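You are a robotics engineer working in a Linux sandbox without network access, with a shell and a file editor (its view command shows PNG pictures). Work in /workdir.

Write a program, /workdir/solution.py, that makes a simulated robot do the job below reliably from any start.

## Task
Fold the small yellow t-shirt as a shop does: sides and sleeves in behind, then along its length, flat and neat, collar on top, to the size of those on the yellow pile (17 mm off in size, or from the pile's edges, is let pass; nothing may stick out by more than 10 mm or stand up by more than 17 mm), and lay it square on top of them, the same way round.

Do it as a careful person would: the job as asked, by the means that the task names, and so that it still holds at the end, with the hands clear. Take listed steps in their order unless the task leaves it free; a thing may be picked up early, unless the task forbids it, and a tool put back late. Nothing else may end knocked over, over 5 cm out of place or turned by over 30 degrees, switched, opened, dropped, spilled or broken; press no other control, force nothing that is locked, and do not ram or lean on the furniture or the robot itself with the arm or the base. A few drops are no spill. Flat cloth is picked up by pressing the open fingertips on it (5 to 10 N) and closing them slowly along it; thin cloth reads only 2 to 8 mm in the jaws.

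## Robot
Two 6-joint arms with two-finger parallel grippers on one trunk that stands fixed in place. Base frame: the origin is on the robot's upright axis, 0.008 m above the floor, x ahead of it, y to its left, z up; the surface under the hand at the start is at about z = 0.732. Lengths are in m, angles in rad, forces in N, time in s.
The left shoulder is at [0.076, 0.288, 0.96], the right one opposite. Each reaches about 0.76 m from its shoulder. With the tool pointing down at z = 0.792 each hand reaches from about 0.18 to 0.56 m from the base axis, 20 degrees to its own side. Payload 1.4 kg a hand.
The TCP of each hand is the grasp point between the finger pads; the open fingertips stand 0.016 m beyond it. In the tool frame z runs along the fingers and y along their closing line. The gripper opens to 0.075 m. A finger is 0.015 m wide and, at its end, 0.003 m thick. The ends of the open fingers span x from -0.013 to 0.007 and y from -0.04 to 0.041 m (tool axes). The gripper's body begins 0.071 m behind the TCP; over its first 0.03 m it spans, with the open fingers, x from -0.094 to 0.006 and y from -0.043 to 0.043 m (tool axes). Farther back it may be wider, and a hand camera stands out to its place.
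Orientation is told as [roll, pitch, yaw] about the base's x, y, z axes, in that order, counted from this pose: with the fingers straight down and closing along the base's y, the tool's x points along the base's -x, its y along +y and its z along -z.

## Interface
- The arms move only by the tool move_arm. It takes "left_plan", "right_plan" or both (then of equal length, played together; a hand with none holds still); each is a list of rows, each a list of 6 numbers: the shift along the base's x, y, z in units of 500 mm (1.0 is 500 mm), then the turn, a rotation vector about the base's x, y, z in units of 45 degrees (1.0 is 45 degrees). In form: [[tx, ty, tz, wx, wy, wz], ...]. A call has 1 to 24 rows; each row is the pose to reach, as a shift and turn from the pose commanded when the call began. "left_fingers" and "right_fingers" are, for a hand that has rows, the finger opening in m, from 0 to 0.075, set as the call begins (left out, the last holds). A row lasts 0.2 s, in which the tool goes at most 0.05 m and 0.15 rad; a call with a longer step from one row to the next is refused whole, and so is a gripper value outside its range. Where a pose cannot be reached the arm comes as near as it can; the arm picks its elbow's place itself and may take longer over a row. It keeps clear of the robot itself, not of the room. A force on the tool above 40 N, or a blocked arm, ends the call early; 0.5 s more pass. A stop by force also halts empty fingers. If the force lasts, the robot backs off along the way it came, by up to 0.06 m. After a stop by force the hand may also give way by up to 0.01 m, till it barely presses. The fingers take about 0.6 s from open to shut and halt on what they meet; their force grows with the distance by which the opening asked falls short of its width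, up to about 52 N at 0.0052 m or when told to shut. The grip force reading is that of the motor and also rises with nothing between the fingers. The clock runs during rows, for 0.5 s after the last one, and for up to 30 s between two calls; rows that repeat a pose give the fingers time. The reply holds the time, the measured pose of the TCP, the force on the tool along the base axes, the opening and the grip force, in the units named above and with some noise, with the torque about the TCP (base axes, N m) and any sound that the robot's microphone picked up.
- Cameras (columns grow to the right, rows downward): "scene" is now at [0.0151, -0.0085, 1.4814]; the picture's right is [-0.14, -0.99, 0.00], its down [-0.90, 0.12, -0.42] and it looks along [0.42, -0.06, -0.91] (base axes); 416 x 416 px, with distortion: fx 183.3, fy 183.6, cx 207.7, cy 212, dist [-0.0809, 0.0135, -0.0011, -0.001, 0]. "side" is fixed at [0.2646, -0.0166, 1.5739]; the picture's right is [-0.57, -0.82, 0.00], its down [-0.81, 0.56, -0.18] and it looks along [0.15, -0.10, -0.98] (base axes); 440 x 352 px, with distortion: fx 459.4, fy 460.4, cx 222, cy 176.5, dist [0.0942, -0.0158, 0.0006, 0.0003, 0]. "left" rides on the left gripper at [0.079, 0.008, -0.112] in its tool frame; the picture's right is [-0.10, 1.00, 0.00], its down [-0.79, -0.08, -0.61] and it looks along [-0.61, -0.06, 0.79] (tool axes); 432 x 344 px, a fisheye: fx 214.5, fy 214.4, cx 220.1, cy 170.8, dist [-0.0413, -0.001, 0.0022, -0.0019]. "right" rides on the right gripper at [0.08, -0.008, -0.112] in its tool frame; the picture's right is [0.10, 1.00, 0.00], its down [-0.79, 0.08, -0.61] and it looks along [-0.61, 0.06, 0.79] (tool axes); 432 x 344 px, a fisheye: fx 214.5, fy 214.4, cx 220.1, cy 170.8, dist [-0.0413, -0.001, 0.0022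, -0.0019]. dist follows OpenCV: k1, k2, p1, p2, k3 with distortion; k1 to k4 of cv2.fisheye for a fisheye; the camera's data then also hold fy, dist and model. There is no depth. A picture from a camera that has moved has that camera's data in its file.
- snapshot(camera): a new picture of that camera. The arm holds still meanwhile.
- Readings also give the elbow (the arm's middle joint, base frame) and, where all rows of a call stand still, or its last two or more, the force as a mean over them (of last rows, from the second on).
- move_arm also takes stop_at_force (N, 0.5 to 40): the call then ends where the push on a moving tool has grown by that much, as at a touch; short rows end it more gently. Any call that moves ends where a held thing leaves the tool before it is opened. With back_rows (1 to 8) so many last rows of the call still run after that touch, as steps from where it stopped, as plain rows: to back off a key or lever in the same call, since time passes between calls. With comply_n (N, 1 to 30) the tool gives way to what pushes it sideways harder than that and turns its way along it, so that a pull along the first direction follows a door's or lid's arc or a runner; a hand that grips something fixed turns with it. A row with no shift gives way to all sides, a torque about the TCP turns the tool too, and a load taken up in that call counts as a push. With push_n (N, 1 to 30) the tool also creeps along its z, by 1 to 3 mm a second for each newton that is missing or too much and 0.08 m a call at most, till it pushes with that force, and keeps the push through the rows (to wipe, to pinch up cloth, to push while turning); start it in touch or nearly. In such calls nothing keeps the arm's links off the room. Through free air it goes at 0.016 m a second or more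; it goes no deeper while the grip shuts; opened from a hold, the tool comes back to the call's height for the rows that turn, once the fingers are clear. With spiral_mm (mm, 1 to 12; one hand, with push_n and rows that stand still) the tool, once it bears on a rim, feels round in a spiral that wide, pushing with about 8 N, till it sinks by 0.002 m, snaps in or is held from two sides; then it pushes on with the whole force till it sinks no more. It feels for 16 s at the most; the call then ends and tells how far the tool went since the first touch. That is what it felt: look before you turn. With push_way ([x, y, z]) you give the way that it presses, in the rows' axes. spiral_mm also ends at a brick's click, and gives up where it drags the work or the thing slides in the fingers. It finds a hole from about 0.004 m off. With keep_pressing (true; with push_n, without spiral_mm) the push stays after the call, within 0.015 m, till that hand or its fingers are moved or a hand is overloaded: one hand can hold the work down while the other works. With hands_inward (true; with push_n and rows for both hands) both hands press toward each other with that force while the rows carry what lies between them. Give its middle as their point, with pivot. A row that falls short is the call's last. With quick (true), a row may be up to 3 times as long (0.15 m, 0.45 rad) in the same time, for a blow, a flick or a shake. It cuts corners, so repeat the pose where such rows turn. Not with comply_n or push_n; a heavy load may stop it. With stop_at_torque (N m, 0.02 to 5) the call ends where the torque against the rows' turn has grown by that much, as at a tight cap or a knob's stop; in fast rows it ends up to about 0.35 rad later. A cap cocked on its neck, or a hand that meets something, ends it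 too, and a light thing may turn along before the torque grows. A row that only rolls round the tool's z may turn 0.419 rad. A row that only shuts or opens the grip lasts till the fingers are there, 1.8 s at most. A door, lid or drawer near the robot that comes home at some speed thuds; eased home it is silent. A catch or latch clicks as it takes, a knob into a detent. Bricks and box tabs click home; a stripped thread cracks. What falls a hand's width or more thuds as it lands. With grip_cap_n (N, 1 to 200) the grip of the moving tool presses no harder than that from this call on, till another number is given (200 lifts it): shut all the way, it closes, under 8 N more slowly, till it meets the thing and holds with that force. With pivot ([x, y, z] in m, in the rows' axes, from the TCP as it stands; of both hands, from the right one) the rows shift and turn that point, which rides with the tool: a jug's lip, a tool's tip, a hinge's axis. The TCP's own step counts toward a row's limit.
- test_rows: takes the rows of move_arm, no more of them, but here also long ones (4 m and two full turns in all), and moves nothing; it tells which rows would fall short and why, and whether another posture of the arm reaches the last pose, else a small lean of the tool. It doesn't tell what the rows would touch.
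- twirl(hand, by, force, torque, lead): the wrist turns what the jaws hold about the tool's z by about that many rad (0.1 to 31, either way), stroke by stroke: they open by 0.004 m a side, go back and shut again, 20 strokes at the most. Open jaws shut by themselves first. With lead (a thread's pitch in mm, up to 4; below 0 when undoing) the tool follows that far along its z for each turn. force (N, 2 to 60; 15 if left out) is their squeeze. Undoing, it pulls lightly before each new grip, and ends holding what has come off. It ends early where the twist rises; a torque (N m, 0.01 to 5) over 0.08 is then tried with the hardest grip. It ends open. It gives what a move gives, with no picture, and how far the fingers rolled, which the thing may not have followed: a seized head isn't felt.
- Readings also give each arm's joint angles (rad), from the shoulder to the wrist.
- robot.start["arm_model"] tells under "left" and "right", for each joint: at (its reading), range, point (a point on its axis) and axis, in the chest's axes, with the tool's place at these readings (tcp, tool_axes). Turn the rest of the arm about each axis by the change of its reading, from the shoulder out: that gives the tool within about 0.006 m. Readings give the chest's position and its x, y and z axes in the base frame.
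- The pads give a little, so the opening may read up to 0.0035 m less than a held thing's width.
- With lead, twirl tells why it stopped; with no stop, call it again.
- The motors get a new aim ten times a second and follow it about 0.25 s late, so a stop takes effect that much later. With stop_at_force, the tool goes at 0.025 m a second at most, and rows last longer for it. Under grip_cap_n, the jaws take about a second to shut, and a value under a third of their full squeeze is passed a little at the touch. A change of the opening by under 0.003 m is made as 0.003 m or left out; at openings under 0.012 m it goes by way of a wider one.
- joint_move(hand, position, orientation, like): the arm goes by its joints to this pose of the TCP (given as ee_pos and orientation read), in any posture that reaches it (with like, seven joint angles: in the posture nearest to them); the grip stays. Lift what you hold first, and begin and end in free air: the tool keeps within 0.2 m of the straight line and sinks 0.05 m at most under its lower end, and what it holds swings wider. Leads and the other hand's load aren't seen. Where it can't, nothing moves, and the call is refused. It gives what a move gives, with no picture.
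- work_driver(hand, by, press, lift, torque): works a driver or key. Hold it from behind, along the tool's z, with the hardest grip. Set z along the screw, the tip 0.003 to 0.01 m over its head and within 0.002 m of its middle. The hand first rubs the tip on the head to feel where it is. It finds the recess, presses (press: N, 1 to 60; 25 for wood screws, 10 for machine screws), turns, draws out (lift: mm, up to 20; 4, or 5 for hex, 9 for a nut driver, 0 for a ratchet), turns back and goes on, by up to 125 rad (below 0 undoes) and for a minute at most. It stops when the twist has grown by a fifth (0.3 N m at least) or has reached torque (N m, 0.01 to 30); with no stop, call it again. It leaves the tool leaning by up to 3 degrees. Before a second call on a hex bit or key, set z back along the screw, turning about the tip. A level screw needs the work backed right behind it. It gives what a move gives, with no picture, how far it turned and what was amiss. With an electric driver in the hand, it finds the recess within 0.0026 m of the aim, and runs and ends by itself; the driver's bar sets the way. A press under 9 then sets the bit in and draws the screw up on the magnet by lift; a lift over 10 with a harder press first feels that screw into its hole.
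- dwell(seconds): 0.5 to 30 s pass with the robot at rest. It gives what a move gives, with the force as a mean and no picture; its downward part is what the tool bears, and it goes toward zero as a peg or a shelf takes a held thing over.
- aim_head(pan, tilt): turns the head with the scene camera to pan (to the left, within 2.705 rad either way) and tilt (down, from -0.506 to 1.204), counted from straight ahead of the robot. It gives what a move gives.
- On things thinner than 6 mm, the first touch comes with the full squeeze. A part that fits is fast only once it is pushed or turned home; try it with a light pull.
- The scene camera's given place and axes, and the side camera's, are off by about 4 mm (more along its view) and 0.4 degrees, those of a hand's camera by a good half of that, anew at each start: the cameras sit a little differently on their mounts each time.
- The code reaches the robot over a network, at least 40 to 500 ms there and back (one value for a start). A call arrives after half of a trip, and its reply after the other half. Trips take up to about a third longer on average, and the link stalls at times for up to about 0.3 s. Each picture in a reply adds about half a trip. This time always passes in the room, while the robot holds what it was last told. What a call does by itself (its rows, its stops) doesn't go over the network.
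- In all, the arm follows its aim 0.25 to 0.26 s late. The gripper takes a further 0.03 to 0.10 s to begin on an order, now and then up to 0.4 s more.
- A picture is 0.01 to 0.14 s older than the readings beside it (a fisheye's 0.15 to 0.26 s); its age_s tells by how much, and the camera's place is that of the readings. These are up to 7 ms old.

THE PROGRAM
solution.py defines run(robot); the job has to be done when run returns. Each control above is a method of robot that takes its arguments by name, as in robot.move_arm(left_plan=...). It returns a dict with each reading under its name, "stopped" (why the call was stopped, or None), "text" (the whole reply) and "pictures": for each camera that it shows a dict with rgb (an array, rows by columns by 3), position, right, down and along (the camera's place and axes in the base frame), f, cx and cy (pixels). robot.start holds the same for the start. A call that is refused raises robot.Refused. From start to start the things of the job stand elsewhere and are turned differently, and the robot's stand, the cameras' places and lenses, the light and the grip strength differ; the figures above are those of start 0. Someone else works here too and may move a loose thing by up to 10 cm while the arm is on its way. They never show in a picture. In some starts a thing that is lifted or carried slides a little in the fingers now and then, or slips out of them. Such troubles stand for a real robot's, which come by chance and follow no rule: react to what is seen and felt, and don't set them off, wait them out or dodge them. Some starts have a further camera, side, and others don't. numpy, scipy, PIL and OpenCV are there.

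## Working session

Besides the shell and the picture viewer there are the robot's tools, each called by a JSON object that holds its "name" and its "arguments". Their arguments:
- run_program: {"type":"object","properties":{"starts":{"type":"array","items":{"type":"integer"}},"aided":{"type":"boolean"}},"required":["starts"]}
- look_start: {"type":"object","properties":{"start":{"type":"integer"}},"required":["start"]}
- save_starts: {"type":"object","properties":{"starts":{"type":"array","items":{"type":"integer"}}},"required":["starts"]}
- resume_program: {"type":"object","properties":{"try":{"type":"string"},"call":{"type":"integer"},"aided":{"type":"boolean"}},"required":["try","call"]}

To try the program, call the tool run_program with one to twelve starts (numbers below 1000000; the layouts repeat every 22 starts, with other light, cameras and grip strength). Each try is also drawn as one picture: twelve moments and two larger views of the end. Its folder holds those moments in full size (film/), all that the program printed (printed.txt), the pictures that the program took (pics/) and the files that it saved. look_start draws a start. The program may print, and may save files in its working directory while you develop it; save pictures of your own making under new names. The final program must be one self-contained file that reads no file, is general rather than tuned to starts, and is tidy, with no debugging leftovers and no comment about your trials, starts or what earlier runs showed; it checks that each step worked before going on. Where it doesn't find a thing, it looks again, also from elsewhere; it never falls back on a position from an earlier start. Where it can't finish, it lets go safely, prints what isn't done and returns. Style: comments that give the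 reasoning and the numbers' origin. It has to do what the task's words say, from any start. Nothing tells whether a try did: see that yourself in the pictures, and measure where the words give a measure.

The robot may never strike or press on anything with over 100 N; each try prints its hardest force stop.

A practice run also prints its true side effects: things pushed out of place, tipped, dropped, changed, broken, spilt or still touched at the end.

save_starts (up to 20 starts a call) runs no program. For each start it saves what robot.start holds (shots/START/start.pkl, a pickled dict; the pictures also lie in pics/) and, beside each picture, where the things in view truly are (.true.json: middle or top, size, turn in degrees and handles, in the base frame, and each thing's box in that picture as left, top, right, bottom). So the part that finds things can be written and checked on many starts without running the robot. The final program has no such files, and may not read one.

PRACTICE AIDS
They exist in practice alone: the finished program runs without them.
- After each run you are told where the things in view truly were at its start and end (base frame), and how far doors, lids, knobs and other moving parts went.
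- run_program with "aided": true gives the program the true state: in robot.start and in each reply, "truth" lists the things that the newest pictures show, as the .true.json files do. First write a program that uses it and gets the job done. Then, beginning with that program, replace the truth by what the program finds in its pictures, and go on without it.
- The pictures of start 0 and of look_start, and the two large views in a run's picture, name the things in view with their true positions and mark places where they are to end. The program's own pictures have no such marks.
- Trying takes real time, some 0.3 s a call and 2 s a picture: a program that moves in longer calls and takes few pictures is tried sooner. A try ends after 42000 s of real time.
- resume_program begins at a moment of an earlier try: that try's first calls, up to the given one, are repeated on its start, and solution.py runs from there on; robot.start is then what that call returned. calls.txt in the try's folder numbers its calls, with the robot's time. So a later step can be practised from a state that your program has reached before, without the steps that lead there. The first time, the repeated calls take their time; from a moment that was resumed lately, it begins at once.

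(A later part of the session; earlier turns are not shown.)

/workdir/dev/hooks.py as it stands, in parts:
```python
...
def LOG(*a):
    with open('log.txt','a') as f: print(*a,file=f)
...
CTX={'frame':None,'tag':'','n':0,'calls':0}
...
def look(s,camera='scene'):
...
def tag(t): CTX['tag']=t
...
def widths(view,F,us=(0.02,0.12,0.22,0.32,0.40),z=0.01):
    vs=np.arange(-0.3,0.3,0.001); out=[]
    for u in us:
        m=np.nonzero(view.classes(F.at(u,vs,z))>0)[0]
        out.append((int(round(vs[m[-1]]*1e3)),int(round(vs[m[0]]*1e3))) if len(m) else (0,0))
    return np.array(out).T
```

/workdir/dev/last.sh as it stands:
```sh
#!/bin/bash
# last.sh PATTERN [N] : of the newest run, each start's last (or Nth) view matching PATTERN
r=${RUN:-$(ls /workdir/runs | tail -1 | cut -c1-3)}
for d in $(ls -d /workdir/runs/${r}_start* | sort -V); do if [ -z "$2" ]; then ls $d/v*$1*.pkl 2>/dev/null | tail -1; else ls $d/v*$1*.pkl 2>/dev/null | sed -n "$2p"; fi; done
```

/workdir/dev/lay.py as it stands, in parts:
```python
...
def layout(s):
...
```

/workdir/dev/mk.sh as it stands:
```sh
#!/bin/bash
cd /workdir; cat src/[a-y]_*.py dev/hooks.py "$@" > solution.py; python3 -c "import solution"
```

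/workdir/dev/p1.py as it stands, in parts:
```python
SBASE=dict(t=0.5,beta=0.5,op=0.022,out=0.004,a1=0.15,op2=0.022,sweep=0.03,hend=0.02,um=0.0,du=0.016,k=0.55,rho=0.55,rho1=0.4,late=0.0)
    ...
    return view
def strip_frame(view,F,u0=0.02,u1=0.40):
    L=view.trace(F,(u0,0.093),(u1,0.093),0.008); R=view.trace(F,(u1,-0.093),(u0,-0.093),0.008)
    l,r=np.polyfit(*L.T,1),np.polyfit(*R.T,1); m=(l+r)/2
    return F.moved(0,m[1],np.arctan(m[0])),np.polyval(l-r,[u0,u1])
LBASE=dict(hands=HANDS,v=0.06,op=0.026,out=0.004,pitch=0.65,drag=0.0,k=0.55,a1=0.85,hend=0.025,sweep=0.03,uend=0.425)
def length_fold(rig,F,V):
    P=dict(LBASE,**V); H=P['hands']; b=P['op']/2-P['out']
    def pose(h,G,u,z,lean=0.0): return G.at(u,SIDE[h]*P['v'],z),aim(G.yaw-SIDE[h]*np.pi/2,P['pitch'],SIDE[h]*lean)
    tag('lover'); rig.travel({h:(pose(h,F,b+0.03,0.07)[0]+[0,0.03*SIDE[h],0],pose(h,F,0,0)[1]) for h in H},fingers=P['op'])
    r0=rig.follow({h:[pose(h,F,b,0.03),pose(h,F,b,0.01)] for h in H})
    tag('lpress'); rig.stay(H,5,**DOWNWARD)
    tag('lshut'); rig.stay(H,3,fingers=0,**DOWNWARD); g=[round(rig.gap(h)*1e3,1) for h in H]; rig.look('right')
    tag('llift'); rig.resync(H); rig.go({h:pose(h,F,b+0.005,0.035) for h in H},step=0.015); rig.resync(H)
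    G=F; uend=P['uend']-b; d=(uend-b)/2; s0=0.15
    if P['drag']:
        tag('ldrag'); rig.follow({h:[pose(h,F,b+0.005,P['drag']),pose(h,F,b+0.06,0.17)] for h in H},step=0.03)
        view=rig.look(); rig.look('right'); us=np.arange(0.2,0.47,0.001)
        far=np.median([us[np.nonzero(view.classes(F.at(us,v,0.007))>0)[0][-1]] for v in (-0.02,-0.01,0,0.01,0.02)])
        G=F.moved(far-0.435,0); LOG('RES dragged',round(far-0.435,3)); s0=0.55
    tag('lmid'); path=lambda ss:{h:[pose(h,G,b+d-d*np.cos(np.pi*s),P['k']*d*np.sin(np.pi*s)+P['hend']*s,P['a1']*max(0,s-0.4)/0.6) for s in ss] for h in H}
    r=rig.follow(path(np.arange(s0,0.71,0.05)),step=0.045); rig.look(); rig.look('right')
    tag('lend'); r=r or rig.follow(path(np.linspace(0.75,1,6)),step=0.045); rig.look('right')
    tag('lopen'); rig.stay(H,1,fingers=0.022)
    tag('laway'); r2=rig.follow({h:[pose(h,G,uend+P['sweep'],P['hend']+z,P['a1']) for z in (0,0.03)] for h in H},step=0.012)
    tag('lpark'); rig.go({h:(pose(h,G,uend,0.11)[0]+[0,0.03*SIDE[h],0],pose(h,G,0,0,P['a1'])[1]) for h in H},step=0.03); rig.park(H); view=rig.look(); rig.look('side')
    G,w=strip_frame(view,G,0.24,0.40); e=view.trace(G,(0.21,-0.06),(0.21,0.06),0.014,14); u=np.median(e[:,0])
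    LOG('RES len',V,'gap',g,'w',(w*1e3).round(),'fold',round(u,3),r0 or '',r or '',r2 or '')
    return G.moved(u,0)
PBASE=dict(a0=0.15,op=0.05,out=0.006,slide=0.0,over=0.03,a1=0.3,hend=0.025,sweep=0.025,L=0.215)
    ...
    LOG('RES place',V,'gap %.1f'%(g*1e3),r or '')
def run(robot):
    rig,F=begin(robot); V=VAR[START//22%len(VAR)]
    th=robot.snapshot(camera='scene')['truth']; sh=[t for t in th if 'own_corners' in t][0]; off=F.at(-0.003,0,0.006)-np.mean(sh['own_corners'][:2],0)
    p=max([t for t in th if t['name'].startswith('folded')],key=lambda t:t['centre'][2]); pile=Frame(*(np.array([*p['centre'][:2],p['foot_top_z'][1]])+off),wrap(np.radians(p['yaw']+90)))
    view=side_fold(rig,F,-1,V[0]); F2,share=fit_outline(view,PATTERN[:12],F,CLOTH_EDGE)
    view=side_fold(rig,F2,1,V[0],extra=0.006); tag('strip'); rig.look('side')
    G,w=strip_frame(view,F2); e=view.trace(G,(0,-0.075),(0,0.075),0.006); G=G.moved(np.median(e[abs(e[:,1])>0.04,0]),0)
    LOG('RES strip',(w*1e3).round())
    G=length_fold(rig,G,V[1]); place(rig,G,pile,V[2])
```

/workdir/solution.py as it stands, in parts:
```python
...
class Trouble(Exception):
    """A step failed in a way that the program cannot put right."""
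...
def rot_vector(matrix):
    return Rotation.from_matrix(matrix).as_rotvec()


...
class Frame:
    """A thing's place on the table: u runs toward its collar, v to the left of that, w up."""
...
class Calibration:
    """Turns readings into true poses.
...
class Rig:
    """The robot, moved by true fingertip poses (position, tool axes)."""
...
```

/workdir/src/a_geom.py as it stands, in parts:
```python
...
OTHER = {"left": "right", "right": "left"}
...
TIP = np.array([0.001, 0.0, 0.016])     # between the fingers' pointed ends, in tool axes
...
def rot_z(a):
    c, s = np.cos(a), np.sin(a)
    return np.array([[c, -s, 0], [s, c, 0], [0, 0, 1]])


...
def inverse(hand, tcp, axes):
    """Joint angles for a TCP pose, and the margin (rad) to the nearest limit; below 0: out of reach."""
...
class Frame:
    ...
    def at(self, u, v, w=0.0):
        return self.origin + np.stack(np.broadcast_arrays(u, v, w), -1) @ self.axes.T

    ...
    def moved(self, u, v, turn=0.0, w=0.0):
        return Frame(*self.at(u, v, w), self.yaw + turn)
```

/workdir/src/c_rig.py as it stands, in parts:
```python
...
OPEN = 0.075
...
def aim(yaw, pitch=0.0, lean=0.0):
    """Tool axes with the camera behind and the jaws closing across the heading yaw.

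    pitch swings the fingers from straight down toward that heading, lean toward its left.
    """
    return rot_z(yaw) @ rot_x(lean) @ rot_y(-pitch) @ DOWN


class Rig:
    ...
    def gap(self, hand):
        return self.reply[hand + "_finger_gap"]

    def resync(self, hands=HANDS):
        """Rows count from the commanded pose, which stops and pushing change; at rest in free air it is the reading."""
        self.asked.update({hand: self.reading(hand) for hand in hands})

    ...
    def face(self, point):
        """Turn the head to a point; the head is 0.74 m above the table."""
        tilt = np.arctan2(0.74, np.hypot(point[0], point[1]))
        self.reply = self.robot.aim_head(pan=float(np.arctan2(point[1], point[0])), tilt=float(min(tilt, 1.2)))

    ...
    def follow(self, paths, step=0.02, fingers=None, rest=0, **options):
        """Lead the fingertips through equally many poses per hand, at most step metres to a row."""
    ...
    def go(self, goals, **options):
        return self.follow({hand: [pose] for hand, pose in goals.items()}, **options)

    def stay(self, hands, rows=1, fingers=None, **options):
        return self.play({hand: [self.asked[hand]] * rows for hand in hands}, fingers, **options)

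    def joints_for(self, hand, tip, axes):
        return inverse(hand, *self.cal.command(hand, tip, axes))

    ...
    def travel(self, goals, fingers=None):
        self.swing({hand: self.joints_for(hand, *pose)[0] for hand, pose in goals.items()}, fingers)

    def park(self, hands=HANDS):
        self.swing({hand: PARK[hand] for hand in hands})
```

View /tmp/a.png

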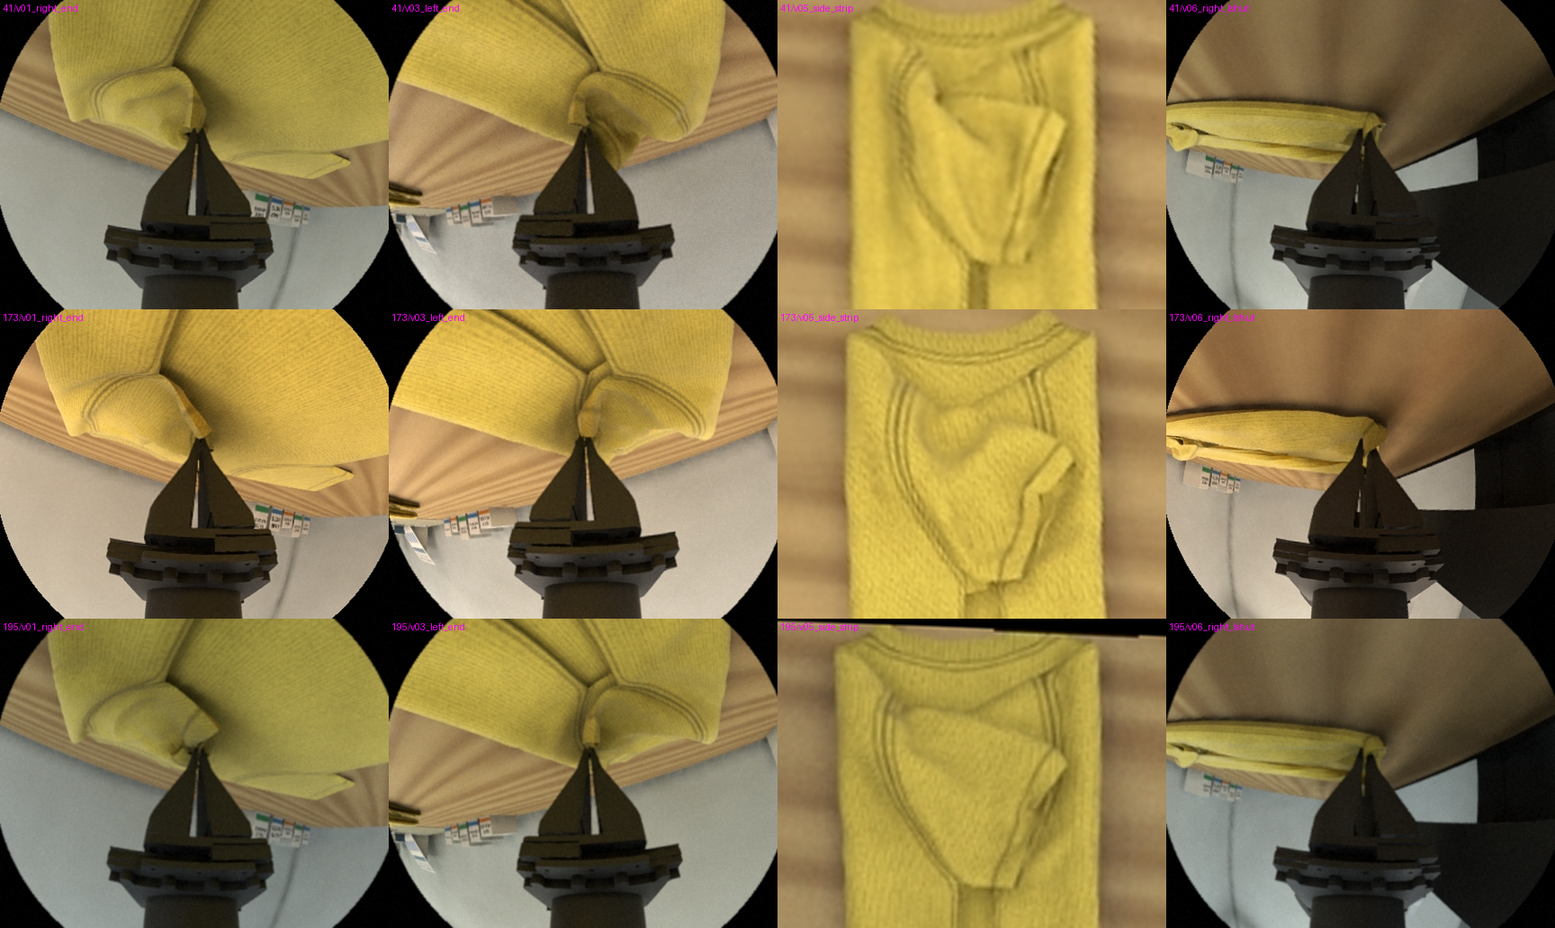

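```bash
cd /workdir && for s in 41 173 195; do grep truth runs/012_start$s/log.txt | sed -n 2p; done
python3 - <<'E'
s=open('dev/p1.py').read()
a=s.index('SBASE='); b=s.index('def strip_frame')
s='''SBASE=dict(t=0.5,beta=0.45,op=0.022,out=0.004,a1=0.15,op2=0.022,sweep=0.035,hend=0.016,um=0.0,du=0.0,k=0.6,rho=0.55,rho1=0.5,two=True,na1=0.7,nu=0.04,nh=0.014,nsweep=0.03)
DOWNWARD=dict(push_n=5,push_way=[0,0,-1])
def easiest(rig,h,poses,need=0.2):
    m=[rig.joints_for(h,*p)[1] for p in poses]
    return poses[int(np.argmax(np.minimum(m,need)))]
def side_fold(rig,F,side,V,line=0.094,extra=0.0):
    far='left' if side>0 else 'right'; near=OTHER[far]; P=dict(SBASE,**V); rho=P['rho']; H=[near,far] if P['two'] else [far]
    u,v=np.array([0.247,0.204])+P['t']*np.array([0.091,0.058])
    b=P['op']/2-P['out']; u+=b*np.sin(rho); v-=b*np.cos(rho); d=v-line
    def pose(h,s,dz=0.0,f=0.0):
        th=np.pi*s; g=(1-np.cos(th))/2
        if h==near:
            e=0.167-b-line
            return F.at(P['nu'],side*(line+e*np.cos(th)-f*P['nsweep']),0.8*e*np.sin(th)+P['nh']*s+dz),aim(F.yaw,0.0,side*P['na1']*s)
        din=f*P['sweep']
        return F.at(u-din*np.sin(P['rho1'])+P['um']*np.interp(g,[0,0.4,0.88,1],[0,0,1,0])+P['du']*g,side*(line+d*np.cos(th)-din*np.cos(P['rho1'])),P['k']*d*np.sin(th)+(P['hend']+extra)*s+dz), aim(F.yaw+side*(rho-(rho+P['rho1'])*s),P['beta']+0.1*s,side*P['a1']*s)
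    tag('over'); rig.travel({h:pose(h,0,0.06) for h in H},fingers=P['op'])
    rig.go({h:pose(h,0,0.008) for h in H})
    tag('press'); rig.stay(H,5,**DOWNWARD)
    tag('shut'); rig.stay(H,2,fingers=0,**DOWNWARD); g=[round(rig.gap(h)*1e3,1) for h in H]
    tag('lift'); rig.resync(H); rig.go({h:pose(h,0.1,0.012) for h in H},step=0.015); rig.resync(H)
    tag('end'); r=rig.follow({h:[pose(h,s) for s in np.linspace(0.2,1,14)] for h in H},step=0.045)
    tag('open'); rig.stay(H,1,fingers=P['op2'])
    tag('away'); r2=rig.follow({h:[pose(h,1,0,1),pose(h,1,0.03,1)] for h in H},step=0.012)
    tag('park'); rig.go({h:(pose(h,1,0.06)[0],pose(h,0.9)[1]) for h in H},step=0.03)
    for h in H: rig.park([h])
    view=rig.look(); w=widths(view,F)
    LOG('RES',side,V,'gap',g,'edge',abs(w[0 if side>0 else 1]),r or '',r2 or '')
    return view
'''+s[b:]
s=s.replace("drag=0.0,k=0.55,a1=0.85","drag=0.24,k=0.75,a1=0.2")
s=s.replace("; rig.look(); rig.look('right')\n    tag('lend')","\n    tag('lend')").replace("for h in H]; rig.look('right')","for h in H]").replace("view=rig.look(); rig.look('right'); us","view=rig.look(); us")
a=s.index('PBASE='); b=s.index('def run(')
s=s[:a]+'''PBASE=dict(a0=0.3,op=0.04,out=0.006,over=0.03,a1=0.4,hend=0.025,sweep=0.025,L=0.215,op2=0.04,pw=1.25)
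def profile(rig,G,u,z,side=1):
    for k,yaw in enumerate((G.yaw,G.yaw+side*np.pi/2)):
        try: rig.travel({'right':(G.at(u,0,z)-(0.02,0.13)[k]*rot_z(yaw)[:,0]+[0,0,(0.08,0.06)[k]],aim(yaw,(0.1,0.55)[k]))},fingers=OPEN); rig.look('right')
        except Trouble as e: LOG(e)
def place(rig,G,pile,V):
    P=dict(PBASE,**V); h='right'; a=P['a0']; b=P['op']/2*np.cos(a)-P['out']; low=P['op']/2*np.sin(a)
    def pose(u,z,lean): return G.at(u,0,z),aim(G.yaw+np.pi/2,0.0,-lean)
    tag('pover'); rig.travel({h:pose(b,0.08,a)},fingers=P['op']); r=rig.go({h:pose(b,low+0.012,a)},step=0.02)
    tag('ppress'); rig.stay([h],6,**DOWNWARD)
    tag('pshut'); rig.stay([h],3,fingers=0,**DOWNWARD); g=rig.gap(h)
    tag('plift'); rig.resync([h]); rig.go({h:pose(b+0.005,0.05,a)},step=0.02); rig.resync([h])
    hub=np.array([0.32,-0.08,G.origin[2]+0.235]); y0,y1=G.yaw+np.pi/2,pile.yaw-np.pi/2
    path=[pose(b+0.03,0.15,0.2)]+[(hub,aim(y)) for y in np.linspace(y0,-np.pi/2,5)]
    u0=-0.1+P['L']+P['over']-0.02; top=pile.at(u0,0,P['L']+0.025)
    def lay(p,yaw,lean): return easiest(rig,h,[(p,aim(yaw,0.0,l)) for l in sorted(np.arange(0,1.3,0.02),key=lambda l:abs(l-lean))])
    p0=np.append(hub[:2]+[0.05,0],top[2])
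    path+=[lay(p0+(top-p0)*s,-np.pi/2+pile.yaw*s,0.7) for s in np.linspace(0,1,5)]
    LOG('margins',[round(float(rig.joints_for(h,*p)[1]),2) for p in path])
    tag('pturn'); r=r or rig.follow({h:path},step=0.035); rig.look(h)
    tag('play'); r=r or rig.follow({h:[lay(pile.at(u0+(-0.1-u0)*s,0,P['hend']+(P['L']+0.005-P['hend'])*(1-s**P['pw'])),y1,0.7+(P['a1']-0.7)*s) for s in np.linspace(0,1,16)]},step=0.04); rig.look(h)
    tag('popen'); rig.stay([h],1,fingers=P['op2']); rig.look(h)
    tag('paway'); r=r or rig.follow({h:[lay(pile.at(-0.1-P['sweep'],0,P['hend']+z),y1,P['a1']*f) for z,f in ((0.005,0.5),(0.06,0))]},step=0.012)
    rig.go({h:lay(pile.at(-0.03,0,0.13),y1,0)},step=0.03)
    tag('done'); CTX['frame']=pile.moved(-0.22,0); rig.go({h:(pile.at(0,0.14,0.13),aim(y1,0.3))}); rig.go({h:(pile.at(0,0.14,0.02),aim(y1,0.7))},fingers=OPEN); rig.look(h); rig.go({h:(pile.at(0,0.14,0.13),aim(y1,0.3))})
    rig.park([h]); rig.face(pile.origin); rig.look()
    LOG('RES place',V,'gap %.1f'%(g*1e3),r or '')
'''+s[b:]
open('dev/p2.py','w').write(s)
E
cat > dev/v.py <<'E'
ONE=dict(two=False,k=0.55,um=0.016,du=0.003)
VAR=[({},{},{}),
 (ONE,{},dict(over=0.01)),
 (dict(k=0.8),dict(hend=0.035),dict(over=0.05)),
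 (dict(t=0.65),dict(v=0.05,pitch=0.7),dict(a1=0.1)),
 (dict(ONE,du=0.012,um=0.0,hend=0.02),dict(v=0.07),dict(op=0.03,a0=0.15)),
 (dict(t=0.8,k=0.7),dict(k=0.9),dict(op2=0.06,sweep=0.04)),
 (dict(du=-0.008,hend=0.024),dict(a1=-0.1,sweep=0.04),dict(pw=1.0)),
 (dict(op=0.03,k=0.7),dict(op=0.02),dict(op=0.05,a0=0.5))]
E
cat > dev/tops.sh <<'E'
#!/bin/bash
r=${RUN:-$(ls /workdir/runs | tail -1 | cut -c1-3)}
for d in $(ls -d /workdir/runs/${r}_start* | sort -V); do echo ${d##*start} tops $(grep -o "] top [0-9]*" $d/log.txt | cut -c7- | tr '\n' ' '); done
E
chmod +x dev/tops.sh; dev/mk.sh dev/p2.py dev/v.py
```

```text
   truth [[8, -71, 11], [10, 74, 13], [352, -54, 29], [320, 13, 29], [427, 5, 5]] top 45
   truth [[4, -82, 10], [9, 74, 15], [341, -61, 26], [333, 59, 22], [426, 4, 6]] top 36
   truth [[6, -72, 11], [10, 70, 10], [345, -58, 22], [335, 51, 23], [426, 7, 6]] top 35
```

{"name": "run_program", "arguments": {"starts": [195,41,63,85,107,129,151,173], "aided": true}}

```text
start 195: the program crashed; ended at 66 s after 28 calls; force stops 0; side effects: none; picture: runs/013_start195/film.png
truly, at the start (base frame, m): small yellow t-shirt middle [0.449, -0.004, 0.737], its own corners (two of the hem, then the upper outer ends) [[0.207, -0.155, 0.737], [0.229, 0.178, 0.737], [0.58, 0.24, 0.738], [0.546, -0.263, 0.738]], the middle of its top edge [0.651, -0.017, 0.737], 100% lying open; folded yellow t-shirt middle [0.341, -0.481, 0.766], turned -123.0 degrees; folded yellow t-shirt middle [0.351, -0.478, 0.745], turned -126.0 degrees
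truly, at the end (base frame, m): small yellow t-shirt middle [0.439, -0.001, 0.743], its own corners (two of the hem, then the upper outer ends) [[0.205, -0.076, 0.742], [0.221, 0.096, 0.742], [0.517, -0.034, 0.765], [0.55, 0.048, 0.742]], the middle of its top edge [0.642, -0.015, 0.737], 55% lying open
Traceback (most recent call last):
  File "solution.py", line 691, in run
    view=side_fold(rig,F2,1,V[0],extra=0.006); tag('strip'); rig.look('side')
  File "solution.py", line 627, in side_fold
    for h in H: rig.park([h])
                ~~~~~~~~^^^^^
  File "solution.py", line 505, in park
    self.swing({hand: PARK[hand] for hand in hands})
    ~~~~~~~~~~^^^^^^^^^^^^^^^^^^^^^^^^^^^^^^^^^^^^^^
  File "solution.py", line 499, in swing
    raise Trouble("an arm was stopped on its way: " + stopped)
<run_path>.Trouble: an arm was stopped on its way: right hand out of reach, approached as far as the arm can: row 1 (row 1: the arm would meet the other arm; short by 0.01 m and 0.017 rad)

start 41: the program ran to its end; ended at 118 s after 63 calls; force stops 0; side effects: none; picture: runs/013_start41/film.png
truly, at the start (base frame, m): small yellow t-shirt middle [0.449, -0.004, 0.751], its own corners (two of the hem, then the upper outer ends) [[0.207, -0.155, 0.75], [0.229, 0.178, 0.751], [0.58, 0.24, 0.751], [0.546, -0.263, 0.751]], the middle of its top edge [0.651, -0.017, 0.75], 100% lying open; folded yellow t-shirt middle [0.341, -0.481, 0.78], turned -123.0 degrees; folded yellow t-shirt middle [0.351, -0.478, 0.759], turned -126.0 degrees
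truly, at the end (base frame, m): small yellow t-shirt middle [0.345, -0.094, 0.774], its own corners (two of the hem, then the upper outer ends) [[0.257, -0.029, 0.75], [0.292, -0.159, 0.75], [0.316, -0.035, 0.75], [0.327, -0.146, 0.765]], the middle of its top edge [0.316, -0.114, 0.75], 21% lying open; folded yellow t-shirt middle [0.341, -0.481, 0.78], turned -123.0 degrees; folded yellow t-shirt middle [0.351, -0.478, 0.759], turned -126.0 degrees

start 63: the program crashed; ended at 54 s after 28 calls; force stops 0; side effects: none; picture: runs/013_start63/film.png
truly, at the start (base frame, m): small yellow t-shirt middle [0.449, -0.004, 0.745], its own corners (two of the hem, then the upper outer ends) [[0.207, -0.155, 0.744], [0.229, 0.178, 0.745], [0.58, 0.24, 0.745], [0.546, -0.263, 0.745]], the middle of its top edge [0.651, -0.017, 0.744], 100% lying open; folded yellow t-shirt middle [0.341, -0.481, 0.774], turned -123.0 degrees; folded yellow t-shirt middle [0.351, -0.478, 0.752], turned -126.0 degrees
truly, at the end (base frame, m): small yellow t-shirt middle [0.441, -0.003, 0.75], its own corners (two of the hem, then the upper outer ends) [[0.208, -0.076, 0.749], [0.266, 0.153, 0.744], [0.516, -0.031, 0.784], [0.532, 0.06, 0.755]], the middle of its top edge [0.644, -0.01, 0.744], 54% lying open
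Traceback (most recent call last):
  File "solution.py", line 691, in run
    view=side_fold(rig,F2,1,V[0],extra=0.006); tag('strip'); rig.look('side')
  File "solution.py", line 627, in side_fold
    for h in H: rig.park([h])
                ~~~~~~~~^^^^^
  File "solution.py", line 505, in park
    self.swing({hand: PARK[hand] for hand in hands})
    ~~~~~~~~~~^^^^^^^^^^^^^^^^^^^^^^^^^^^^^^^^^^^^^^
  File "solution.py", line 499, in swing
    raise Trouble("an arm was stopped on its way: " + stopped)
<run_path>.Trouble: an arm was stopped on its way: right hand out of reach, approached as far as the arm can: row 1 (row 1: the arm would meet the other arm; short by 0.015 m and 0.035 rad)

start 85: the program crashed; ended at 58 s after 28 calls; force stops 0; side effects: none; picture: runs/013_start85/film.png
truly, at the start (base frame, m): small yellow t-shirt middle [0.449, -0.004, 0.741], its own corners (two of the hem, then the upper outer ends) [[0.207, -0.155, 0.741], [0.229, 0.178, 0.741], [0.58, 0.24, 0.742], [0.546, -0.263, 0.742]], the middle of its top edge [0.651, -0.017, 0.741], 100% lying open; folded yellow t-shirt middle [0.341, -0.481, 0.77], turned -123.0 degrees; folded yellow t-shirt middle [0.351, -0.478, 0.749], turned -126.0 degrees
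truly, at the end (base frame, m): small yellow t-shirt middle [0.442, -0.004, 0.746], its own corners (two of the hem, then the upper outer ends) [[0.21, -0.072, 0.746], [0.226, 0.098, 0.746], [0.538, -0.082, 0.762], [0.542, 0.057, 0.754]], the middle of its top edge [0.644, -0.017, 0.741], 53% lying open
Traceback (most recent call last):
  File "solution.py", line 691, in run
    view=side_fold(rig,F2,1,V[0],extra=0.006); tag('strip'); rig.look('side')
  File "solution.py", line 627, in side_fold
    for h in H: rig.park([h])
                ~~~~~~~~^^^^^
  File "solution.py", line 505, in park
    self.swing({hand: PARK[hand] for hand in hands})
    ~~~~~~~~~~^^^^^^^^^^^^^^^^^^^^^^^^^^^^^^^^^^^^^^
  File "solution.py", line 499, in swing
    raise Trouble("an arm was stopped on its way: " + stopped)
<run_path>.Trouble: an arm was stopped on its way: right hand out of reach, approached as far as the arm can: row 2 (row 2: the arm would meet the other arm; short by 0.022 m and 0.035 rad)

start 107: the program ran to its end; ended at 109 s after 63 calls; force stops 0; side effects: none; picture: runs/013_start107/film.png
truly, at the start (base frame, m): small yellow t-shirt middle [0.449, -0.004, 0.738], its own corners (two of the hem, then the upper outer ends) [[0.207, -0.155, 0.737], [0.229, 0.178, 0.737], [0.58, 0.24, 0.738], [0.546, -0.263, 0.738]], the middle of its top edge [0.651, -0.017, 0.737], 100% lying open; folded yellow t-shirt middle [0.341, -0.481, 0.766], turned -123.0 degrees; folded yellow t-shirt middle [0.351, -0.478, 0.745], turned -126.0 degrees
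truly, at the end (base frame, m): small yellow t-shirt middle [0.323, -0.083, 0.773], its own corners (two of the hem, then the upper outer ends) [[0.281, -0.045, 0.737], [0.282, -0.146, 0.737], [0.309, -0.034, 0.74], [0.328, -0.116, 0.746]], the middle of its top edge [0.319, -0.073, 0.737], 16% lying open; folded yellow t-shirt middle [0.341, -0.481, 0.766], turned -123.0 degrees; folded yellow t-shirt middle [0.351, -0.478, 0.745], turned -126.0 degrees

start 129: the program ran to its end; ended at 137 s after 67 calls; force stops 0; side effects: none; picture: runs/013_start129/film.png
truly, at the start (base frame, m): small yellow t-shirt middle [0.449, -0.004, 0.75], its own corners (two of the hem, then the upper outer ends) [[0.207, -0.155, 0.75], [0.229, 0.178, 0.75], [0.58, 0.24, 0.751], [0.546, -0.263, 0.75]], the middle of its top edge [0.651, -0.017, 0.75], 100% lying open; folded yellow t-shirt middle [0.341, -0.481, 0.779], turned -123.0 degrees; folded yellow t-shirt middle [0.351, -0.478, 0.758], turned -126.0 degrees
truly, at the end (base frame, m): small yellow t-shirt middle [0.338, -0.077, 0.779], its own corners (two of the hem, then the upper outer ends) [[0.296, -0.082, 0.749], [0.312, -0.143, 0.749], [0.324, -0.039, 0.757], [0.344, -0.136, 0.79]], the middle of its top edge [0.323, -0.105, 0.749], 19% lying open; folded yellow t-shirt middle [0.341, -0.481, 0.779], turned -123.0 degrees; folded yellow t-shirt middle [0.351, -0.478, 0.758], turned -126.0 degrees

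start 151: the program crashed; ended at 57 s after 28 calls; force stops 0; side effects: none; picture: runs/013_start151/film.png
truly, at the start (base frame, m): small yellow t-shirt middle [0.449, -0.004, 0.752], its own corners (two of the hem, then the upper outer ends) [[0.207, -0.155, 0.752], [0.229, 0.178, 0.752], [0.58, 0.24, 0.753], [0.546, -0.263, 0.752]], the middle of its top edge [0.651, -0.017, 0.751], 100% lying open; folded yellow t-shirt middle [0.341, -0.481, 0.781], turned -123.0 degrees; folded yellow t-shirt middle [0.351, -0.478, 0.76], turned -126.0 degrees
truly, at the end (base frame, m): small yellow t-shirt middle [0.438, -0.004, 0.757], its own corners (two of the hem, then the upper outer ends) [[0.204, -0.086, 0.756], [0.218, 0.107, 0.756], [0.524, -0.077, 0.774], [0.53, 0.057, 0.761]], the middle of its top edge [0.642, -0.016, 0.751], 57% lying open
Traceback (most recent call last):
  File "solution.py", line 691, in run
    view=side_fold(rig,F2,1,V[0],extra=0.006); tag('strip'); rig.look('side')
  File "solution.py", line 627, in side_fold
    for h in H: rig.park([h])
                ~~~~~~~~^^^^^
  File "solution.py", line 505, in park
    self.swing({hand: PARK[hand] for hand in hands})
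    ~~~~~~~~~~^^^^^^^^^^^^^^^^^^^^^^^^^^^^^^^^^^^^^^
  File "solution.py", line 499, in swing
    raise Trouble("an arm was stopped on its way: " + stopped)
<run_path>.Trouble: an arm was stopped on its way: right hand out of reach, approached as far as the arm can: row 1 (row 1: the arm would meet the other arm; short by 0.016 m and 0.035 rad)

start 173: the program crashed; ended at 59 s after 28 calls; force stops 0; side effects: none; picture: runs/013_start173/film.png
truly, at the start (base frame, m): small yellow t-shirt middle [0.449, -0.004, 0.739], its own corners (two of the hem, then the upper outer ends) [[0.207, -0.155, 0.739], [0.229, 0.178, 0.739], [0.58, 0.24, 0.74], [0.546, -0.263, 0.74]], the middle of its top edge [0.651, -0.017, 0.739], 100% lying open; folded yellow t-shirt middle [0.341, -0.481, 0.768], turned -123.0 degrees; folded yellow t-shirt middle [0.351, -0.478, 0.747], turned -126.0 degrees
truly, at the end (base frame, m): small yellow t-shirt middle [0.437, -0.001, 0.745], its own corners (two of the hem, then the upper outer ends) [[0.216, -0.003, 0.757], [0.219, 0.023, 0.753], [0.502, -0.025, 0.778], [0.533, 0.052, 0.759]], the middle of its top edge [0.639, -0.023, 0.739], 47% lying open
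Traceback (most recent call last):
  File "solution.py", line 691, in run
    view=side_fold(rig,F2,1,V[0],extra=0.006); tag('strip'); rig.look('side')
  File "solution.py", line 627, in side_fold
    for h in H: rig.park([h])
                ~~~~~~~~^^^^^
  File "solution.py", line 505, in park
    self.swing({hand: PARK[hand] for hand in hands})
    ~~~~~~~~~~^^^^^^^^^^^^^^^^^^^^^^^^^^^^^^^^^^^^^^
  File "solution.py", line 499, in swing
    raise Trouble("an arm was stopped on its way: " + stopped)
<run_path>.Trouble: an arm was stopped on its way: right hand out of reach, approached as far as the arm can: row 1 (row 1: the arm would meet the other arm; short by 0.007 m and 0.017 rad)
```

```bash
cd /workdir; dev/g.sh "RES" 220 | sed -E "s/\{[^}]*\}//; s/hand out of reach, approached as far as the arm can//"; dev/tops.sh; W=220 C=8 python3 dev/vw.py $(dev/last.sh side_strip) $(dev/last.sh side_lpark) $(dev/last.sh scene_done)
```

```text
41 RES -1  gap [1.7] edge [94 94 90 91 92]  
41 RES 1  gap [1.7] edge [84 86 89 91 93]  
41 RES strip [182. 165.]
41 RES dragged -0.136
41 RES len  gap [1.7, 2.6] w [182. 177.] fold 0.23   
41 RES place  gap 4.3 right : row 8 (row 8: joint 6 at its end (1 is at the shoulder); short by 0.001 m and 0.087 rad)
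63 RES -1  gap [0.0, 1.8] edge [114 104  96  86  80] left : row 14 (row 14: the arm would meet the robot's body; short by 0.011 m and 0.052 rad) left hand out of 
85 RES -1  gap [0.0, 1.7] edge [106 102  97  91  90] left : row 13 (row 13: the arm would meet the robot's body; short by 0.005 m and 0.017 rad) left hand out of
107 RES -1  gap [1.9] edge [91 90 88 89 91]  
107 RES 1  gap [1.9] edge [92 93 90 91 88]  
107 RES strip [184. 162.]
107 RES dragged -0.14
107 RES len  gap [2.2, 2.2] w [177. 188.] fold 0.235   
107 RES place  gap 3.7 right : row 8 (row 8: joint 6 at its end (1 is at the shoulder); short by 0.001 m and 0.087 rad)
129 RES -1  gap [0.0, 1.6] edge [105 101  94  88  85] left : row 14 (row 14: the arm would meet the robot's body; short by 0.009 m and 0.035 rad) left ha
129 RES 1  gap [1.8, 1.8] edge [91 93 95 92 87] right : row 14 (row 14: the arm would meet the robot's body; short by 0.013 m and 0.052 rad) right hand o
129 RES strip [178. 165.]
129 RES dragged -0.139
129 RES len  gap [2.7, 3.7] w [175. 178.] fold 0.235   
129 RES place  gap 4.3 right : row 8 (row 8: joint 6 at its end (1 is at the shoulder); short by 0.002 m and 0.07 rad)
151 RES -1  gap [0.0, 1.9] edge [121 112 101  91  84] left : row 14 (row 14: the arm would meet the robot's body; short by 0.005 m and 0.017 rad
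173 RES -1  gap [2.6, 2.6] edge [86 88 87 88 85] left : row 13 (row 13: the arm would meet the robot's body; short by 0.006 m and 0.035 rad) left hand 
195 RES -1  gap [0.0, 1.6] edge [111 104  98  88  82] left : row 13 (row 13: the arm would meet the robot's body; short by 0.008 m and 0.035 rad) left hand out of reach, a
41 tops 28 31 185 41 19
63 tops 36
85 tops 32
107 tops 35 44 185 47 64
129 tops 32 33 189 46 28
151 tops 29
173 tops 32
195 tops 33
```

View /tmp/a.png

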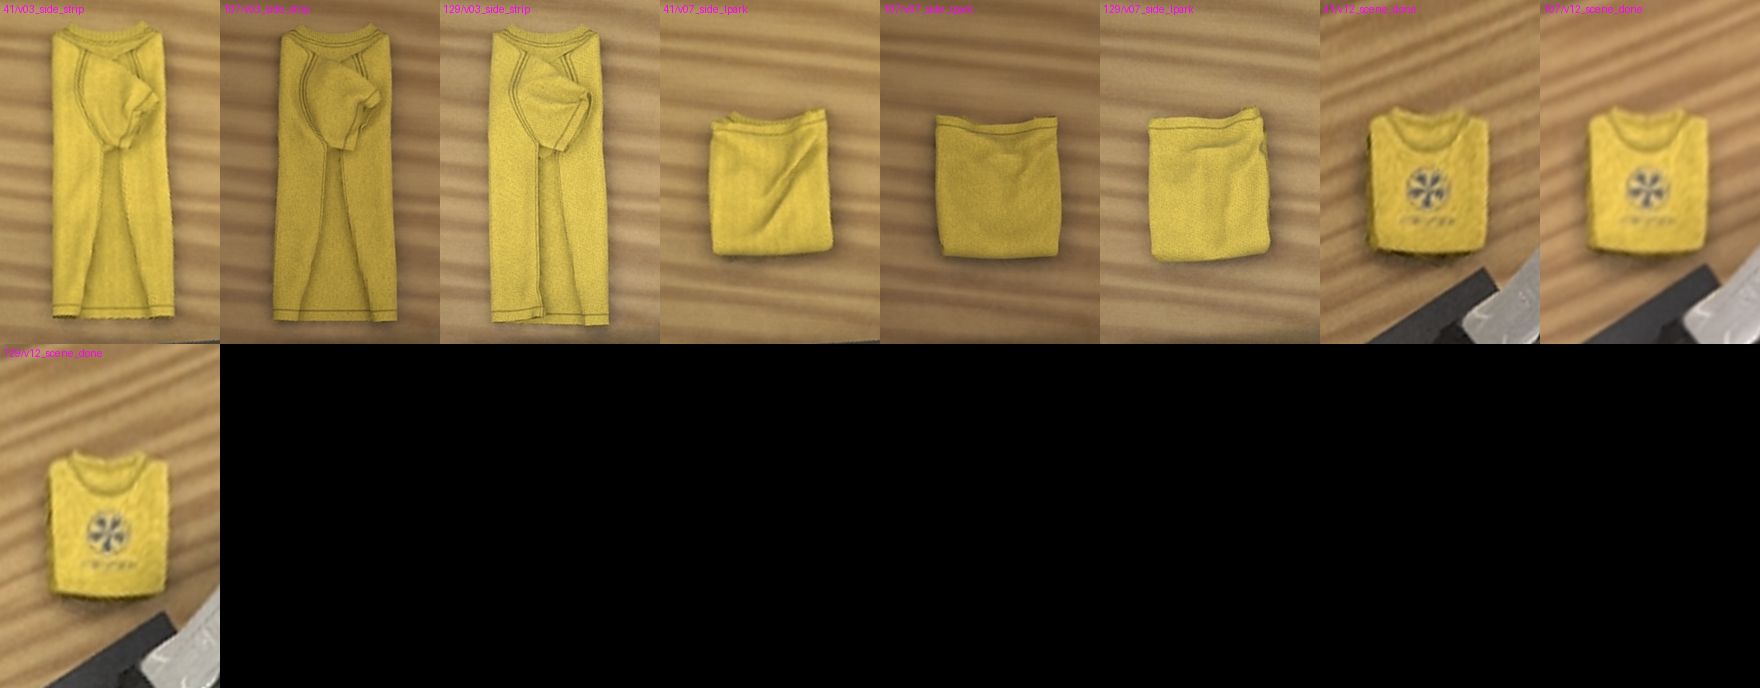

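```bash
cd /workdir && cat > /tmp/t.py <<'E'
import sys; sys.path.insert(0,'/workdir/dev')
from lay import *
M=lambda p,A,h='right': inverse(h,p-A@TIP,A)[1]
print('vertical tool, min margin over roll -100..100; rows z, cols r')
for z in (0.96,0.98,1.0,1.02,1.04):
    print(z,[float(round(min(M(np.array([0.06+r,-0.3,z]),aim(y)) for y in np.linspace(-1.6,1.6,9)),2)) for r in (0.18,0.22,0.26,0.3,0.34,0.38)])
E
python3 /tmp/t.py
```

```text
vertical tool, min margin over roll -100..100; rows z, cols r
0.96 [0.18, 0.22, 0.23, 0.2, 0.13, 0.03]
0.98 [0.1, 0.14, 0.15, 0.11, 0.05, -0.07]
1.0 [0.02, 0.06, 0.07, 0.03, -0.04, -0.18]
1.02 [-0.05, -0.02, -0.02, -0.06, -0.14, -0.36]
1.04 [-0.13, -0.1, -0.1, -0.15, -0.25, -0.5]
```

```bash
cd /workdir && python3 - <<'E'
s=open('dev/p2.py').read()
s=s.replace("um=0.0,du=0.0,k=0.6,rho=0.55,rho1=0.5,two=True","um=0.016,du=0.003,k=0.55,rho=0.55,rho1=0.5,two=False")
a=s.index('def easiest'); b=s.index('def side_fold')
s=s[:a]+'''TILTS=sorted([(p,l) for p in np.arange(-0.6,0.61,0.04) for l in np.arange(-1.2,1.21,0.04)],key=lambda t:9*t[0]**2+t[1]**2)
def ease(rig,h,point,yaw,pitch,lean,need=0.15):
    for dp,dl in TILTS:
        A=aim(yaw,pitch+dp,lean+dl)
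        if inverse(h,point-A@TIP,A)[1]>need-0.1 and rig.joints_for(h,point,A)[1]>need: return point,A
    raise Trouble(f'out of reach {point} {yaw}')
'''+s[b:]
a=s.index('def profile'); b=s.index('def run(')
s=s[:a]+'''def plan_place(rig,G,pile,P):
    h='right'; a=P['a0']; b=P['op']/2*np.cos(a)-P['out']
    y0,y1=G.yaw+np.pi/2,pile.yaw-np.pi/2
    u0=-0.1+P['L']+P['over']-0.02; top=pile.at(u0,0,P['L']+0.01); hub=np.array([0.32,-0.25,top[2]]); up=G.at(b+0.02,0,0.23)
    path=[ease(rig,h,G.at(b+0.02,0,z),y0,0,-a) for z in (0.1,0.15,0.19,0.23)]
    path+=[ease(rig,h,up+(hub-up)*s,y0*(1-s),0,-a*(1-s)) for s in np.linspace(0,1,7)[1:]]
    path+=[ease(rig,h,hub+(top-hub)*s**2,y1*min(1,1.3*s),0,0.7*s**2) for s in np.linspace(0,1,9)[1:]]
    lay=[ease(rig,h,pile.at(u0+(-0.1-u0)*s,0,P['hend']+(P['L']-P['hend'])*(1-s**P['pw'])),y1,0,0.7+(P['a1']-0.7)*s) for s in np.linspace(0,1,16)[1:]]
    away=[ease(rig,h,pile.at(-0.1-P['sweep'],0,P['hend']+z),y1,0,P['a1']*f) for z,f in ((0.005,0.5),(0.06,0))]+[ease(rig,h,pile.at(-0.05,0,0.13),y1,0,0)]
    return path,lay,away
def place(rig,G,pile,V):
    P=dict(PBASE,**V); h='right'; a=P['a0']; b=P['op']/2*np.cos(a)-P['out']; low=P['op']/2*np.sin(a); y1=pile.yaw-np.pi/2
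    path,lay,away=plan_place(rig,G,pile,P)
    def pose(u,z,lean): return G.at(u,0,z),aim(G.yaw+np.pi/2,0.0,-lean)
    tag('pover'); rig.travel({h:pose(b,0.08,a)},fingers=P['op']); r=rig.go({h:pose(b,low+0.012,a)},step=0.02)
    tag('ppress'); rig.stay([h],6,**DOWNWARD)
    tag('pshut'); rig.stay([h],3,fingers=0,**DOWNWARD); g=rig.gap(h)
    tag('plift'); rig.resync([h]); rig.go({h:pose(b+0.005,0.05,a)},step=0.02); rig.resync([h])
    tag('pturn'); r=r or rig.follow({h:path},step=0.04); rig.look(h)
    tag('play'); r=r or rig.follow({h:lay},step=0.04); rig.look(h)
    tag('popen'); rig.stay([h],1,fingers=P['op2']); rig.look(h)
    tag('paway'); r=r or rig.follow({h:away},step=0.015)
    LOG('RES place',V,'gap %.1f'%(g*1e3),r or '')
    tag('done'); CTX['frame']=pile.moved(-0.22,0); rig.go({h:(pile.at(0,0.14,0.13),aim(y1,0.3))}); rig.go({h:(pile.at(0,0.14,0.02),aim(y1,0.7))},fingers=OPEN); rig.look(h); rig.go({h:(pile.at(0,0.14,0.13),aim(y1,0.3))})
    rig.park([h]); rig.face(pile.origin); rig.look()
'''+s[b:]
open('dev/p2.py','w').write(s)
E
cat > dev/v.py <<'E'
VAR=[({},{},{}),
 ({},{},dict(over=0.01)),
 (dict(t=0.65),dict(hend=0.035),dict(over=0.05)),
 (dict(t=0.65,du=-0.005),dict(v=0.05,pitch=0.7),dict(a1=0.1)),
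 (dict(t=0.8),dict(v=0.07),dict(op=0.03,a0=0.15)),
 (dict(t=0.8,du=-0.005),dict(k=0.9),dict(op2=0.06,sweep=0.04)),
 (dict(du=-0.005,hend=0.024),dict(a1=0.0,sweep=0.03),dict(pw=1.0)),
 (dict(op=0.03,t=0.65),dict(op=0.03),dict(op=0.05,a0=0.5))]
E
dev/mk.sh dev/p2.py dev/v.py; cat > /tmp/t.py <<'E'
import sys; sys.path[:0]=['/workdir/dev','/workdir']
from lay import layout
from solution import *
rig=Rig.__new__(Rig); rig.cal=Calibration()
for s in range(22):
    F,P=layout(s); t=time.time()
    try:
        a,b,c=plan_place(rig,Frame(0.31,np.clip(F.origin[1],-1,0.1),F.origin[2],F.yaw),P,PBASE)
        n=sum(1+int(max(np.linalg.norm(p[0]-q[0])/0.04,np.linalg.norm(rot_vector(p[1]@q[1].T))/0.14)) for p,q in zip(a,a[1:]))
        print(s,'rows',n,'tilt',round(max(abs(p[1][2,0]) for p in a),2),round(max(abs(p[1][2,0]) for p in b),2),'lean',[round(float(np.arccos(-p[1][2,2])),1) for p in b[::7]],round(time.time()-t,1),end=' | ')
    except Trouble as e: print(s,e)
E
python3 /tmp/t.py
```

```text
0 rows 46 tilt 0.08 0.0 lean [0.7, 0.5, 0.4] 0.0 | 1 rows 45 tilt 0.08 0.04 lean [0.7, 0.5, 0.2] 0.1 | 2 rows 40 tilt 0.08 0.0 lean [0.7, 0.5, 0.4] 0.1 | 3 rows 35 tilt 0.12 0.0 lean [0.7, 0.5, 0.4] 0.1 | 4 rows 35 tilt 0.12 0.0 lean [0.7, 0.5, 0.4] 0.1 | 5 rows 35 tilt 0.12 0.0 lean [0.7, 0.5, 0.4] 0.1 | 6 rows 40 tilt 0.08 0.0 lean [0.7, 0.5, 0.4] 0.1 | 7 rows 35 tilt 0.12 0.0 lean [0.7, 0.5, 0.4] 0.1 | 8 rows 34 tilt 0.12 0.0 lean [0.7, 0.5, 0.4] 0.1 | 9 rows 38 tilt 0.08 0.0 lean [0.7, 0.5, 0.4] 0.1 | 10 rows 39 tilt 0.12 0.0 lean [0.7, 0.5, 0.4] 0.1 | 11 rows 35 tilt 0.08 0.0 lean [0.7, 0.5, 0.4] 0.1 | 12 rows 34 tilt 0.08 0.0 lean [0.7, 0.5, 0.4] 0.1 | 13 rows 41 tilt 0.12 0.0 lean [0.7, 0.5, 0.4] 0.1 | 14 rows 41 tilt 0.12 0.0 lean [0.8, 0.5, 0.4] 0.1 | 15 rows 41 tilt 0.08 0.0 lean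 [0.7, 0.5, 0.4] 0.1 | 16 rows 38 tilt 0.12 0.0 lean [0.7, 0.5, 0.4] 0.1 | 17 rows 35 tilt 0.12 0.0 lean [0.7, 0.5, 0.4] 0.1 | 18 rows 39 tilt 0.12 0.0 lean [0.7, 0.5, 0.4] 0.1 | 19 rows 39 tilt 0.12 0.0 lean [0.7, 0.5, 0.4] 0.1 | 20 rows 38 tilt 0.12 0.0 lean [0.7, 0.5, 0.4] 0.1 | 21 rows 38 tilt 0.12 0.0 lean [0.7, 0.5, 0.4] 0.1 | 
```

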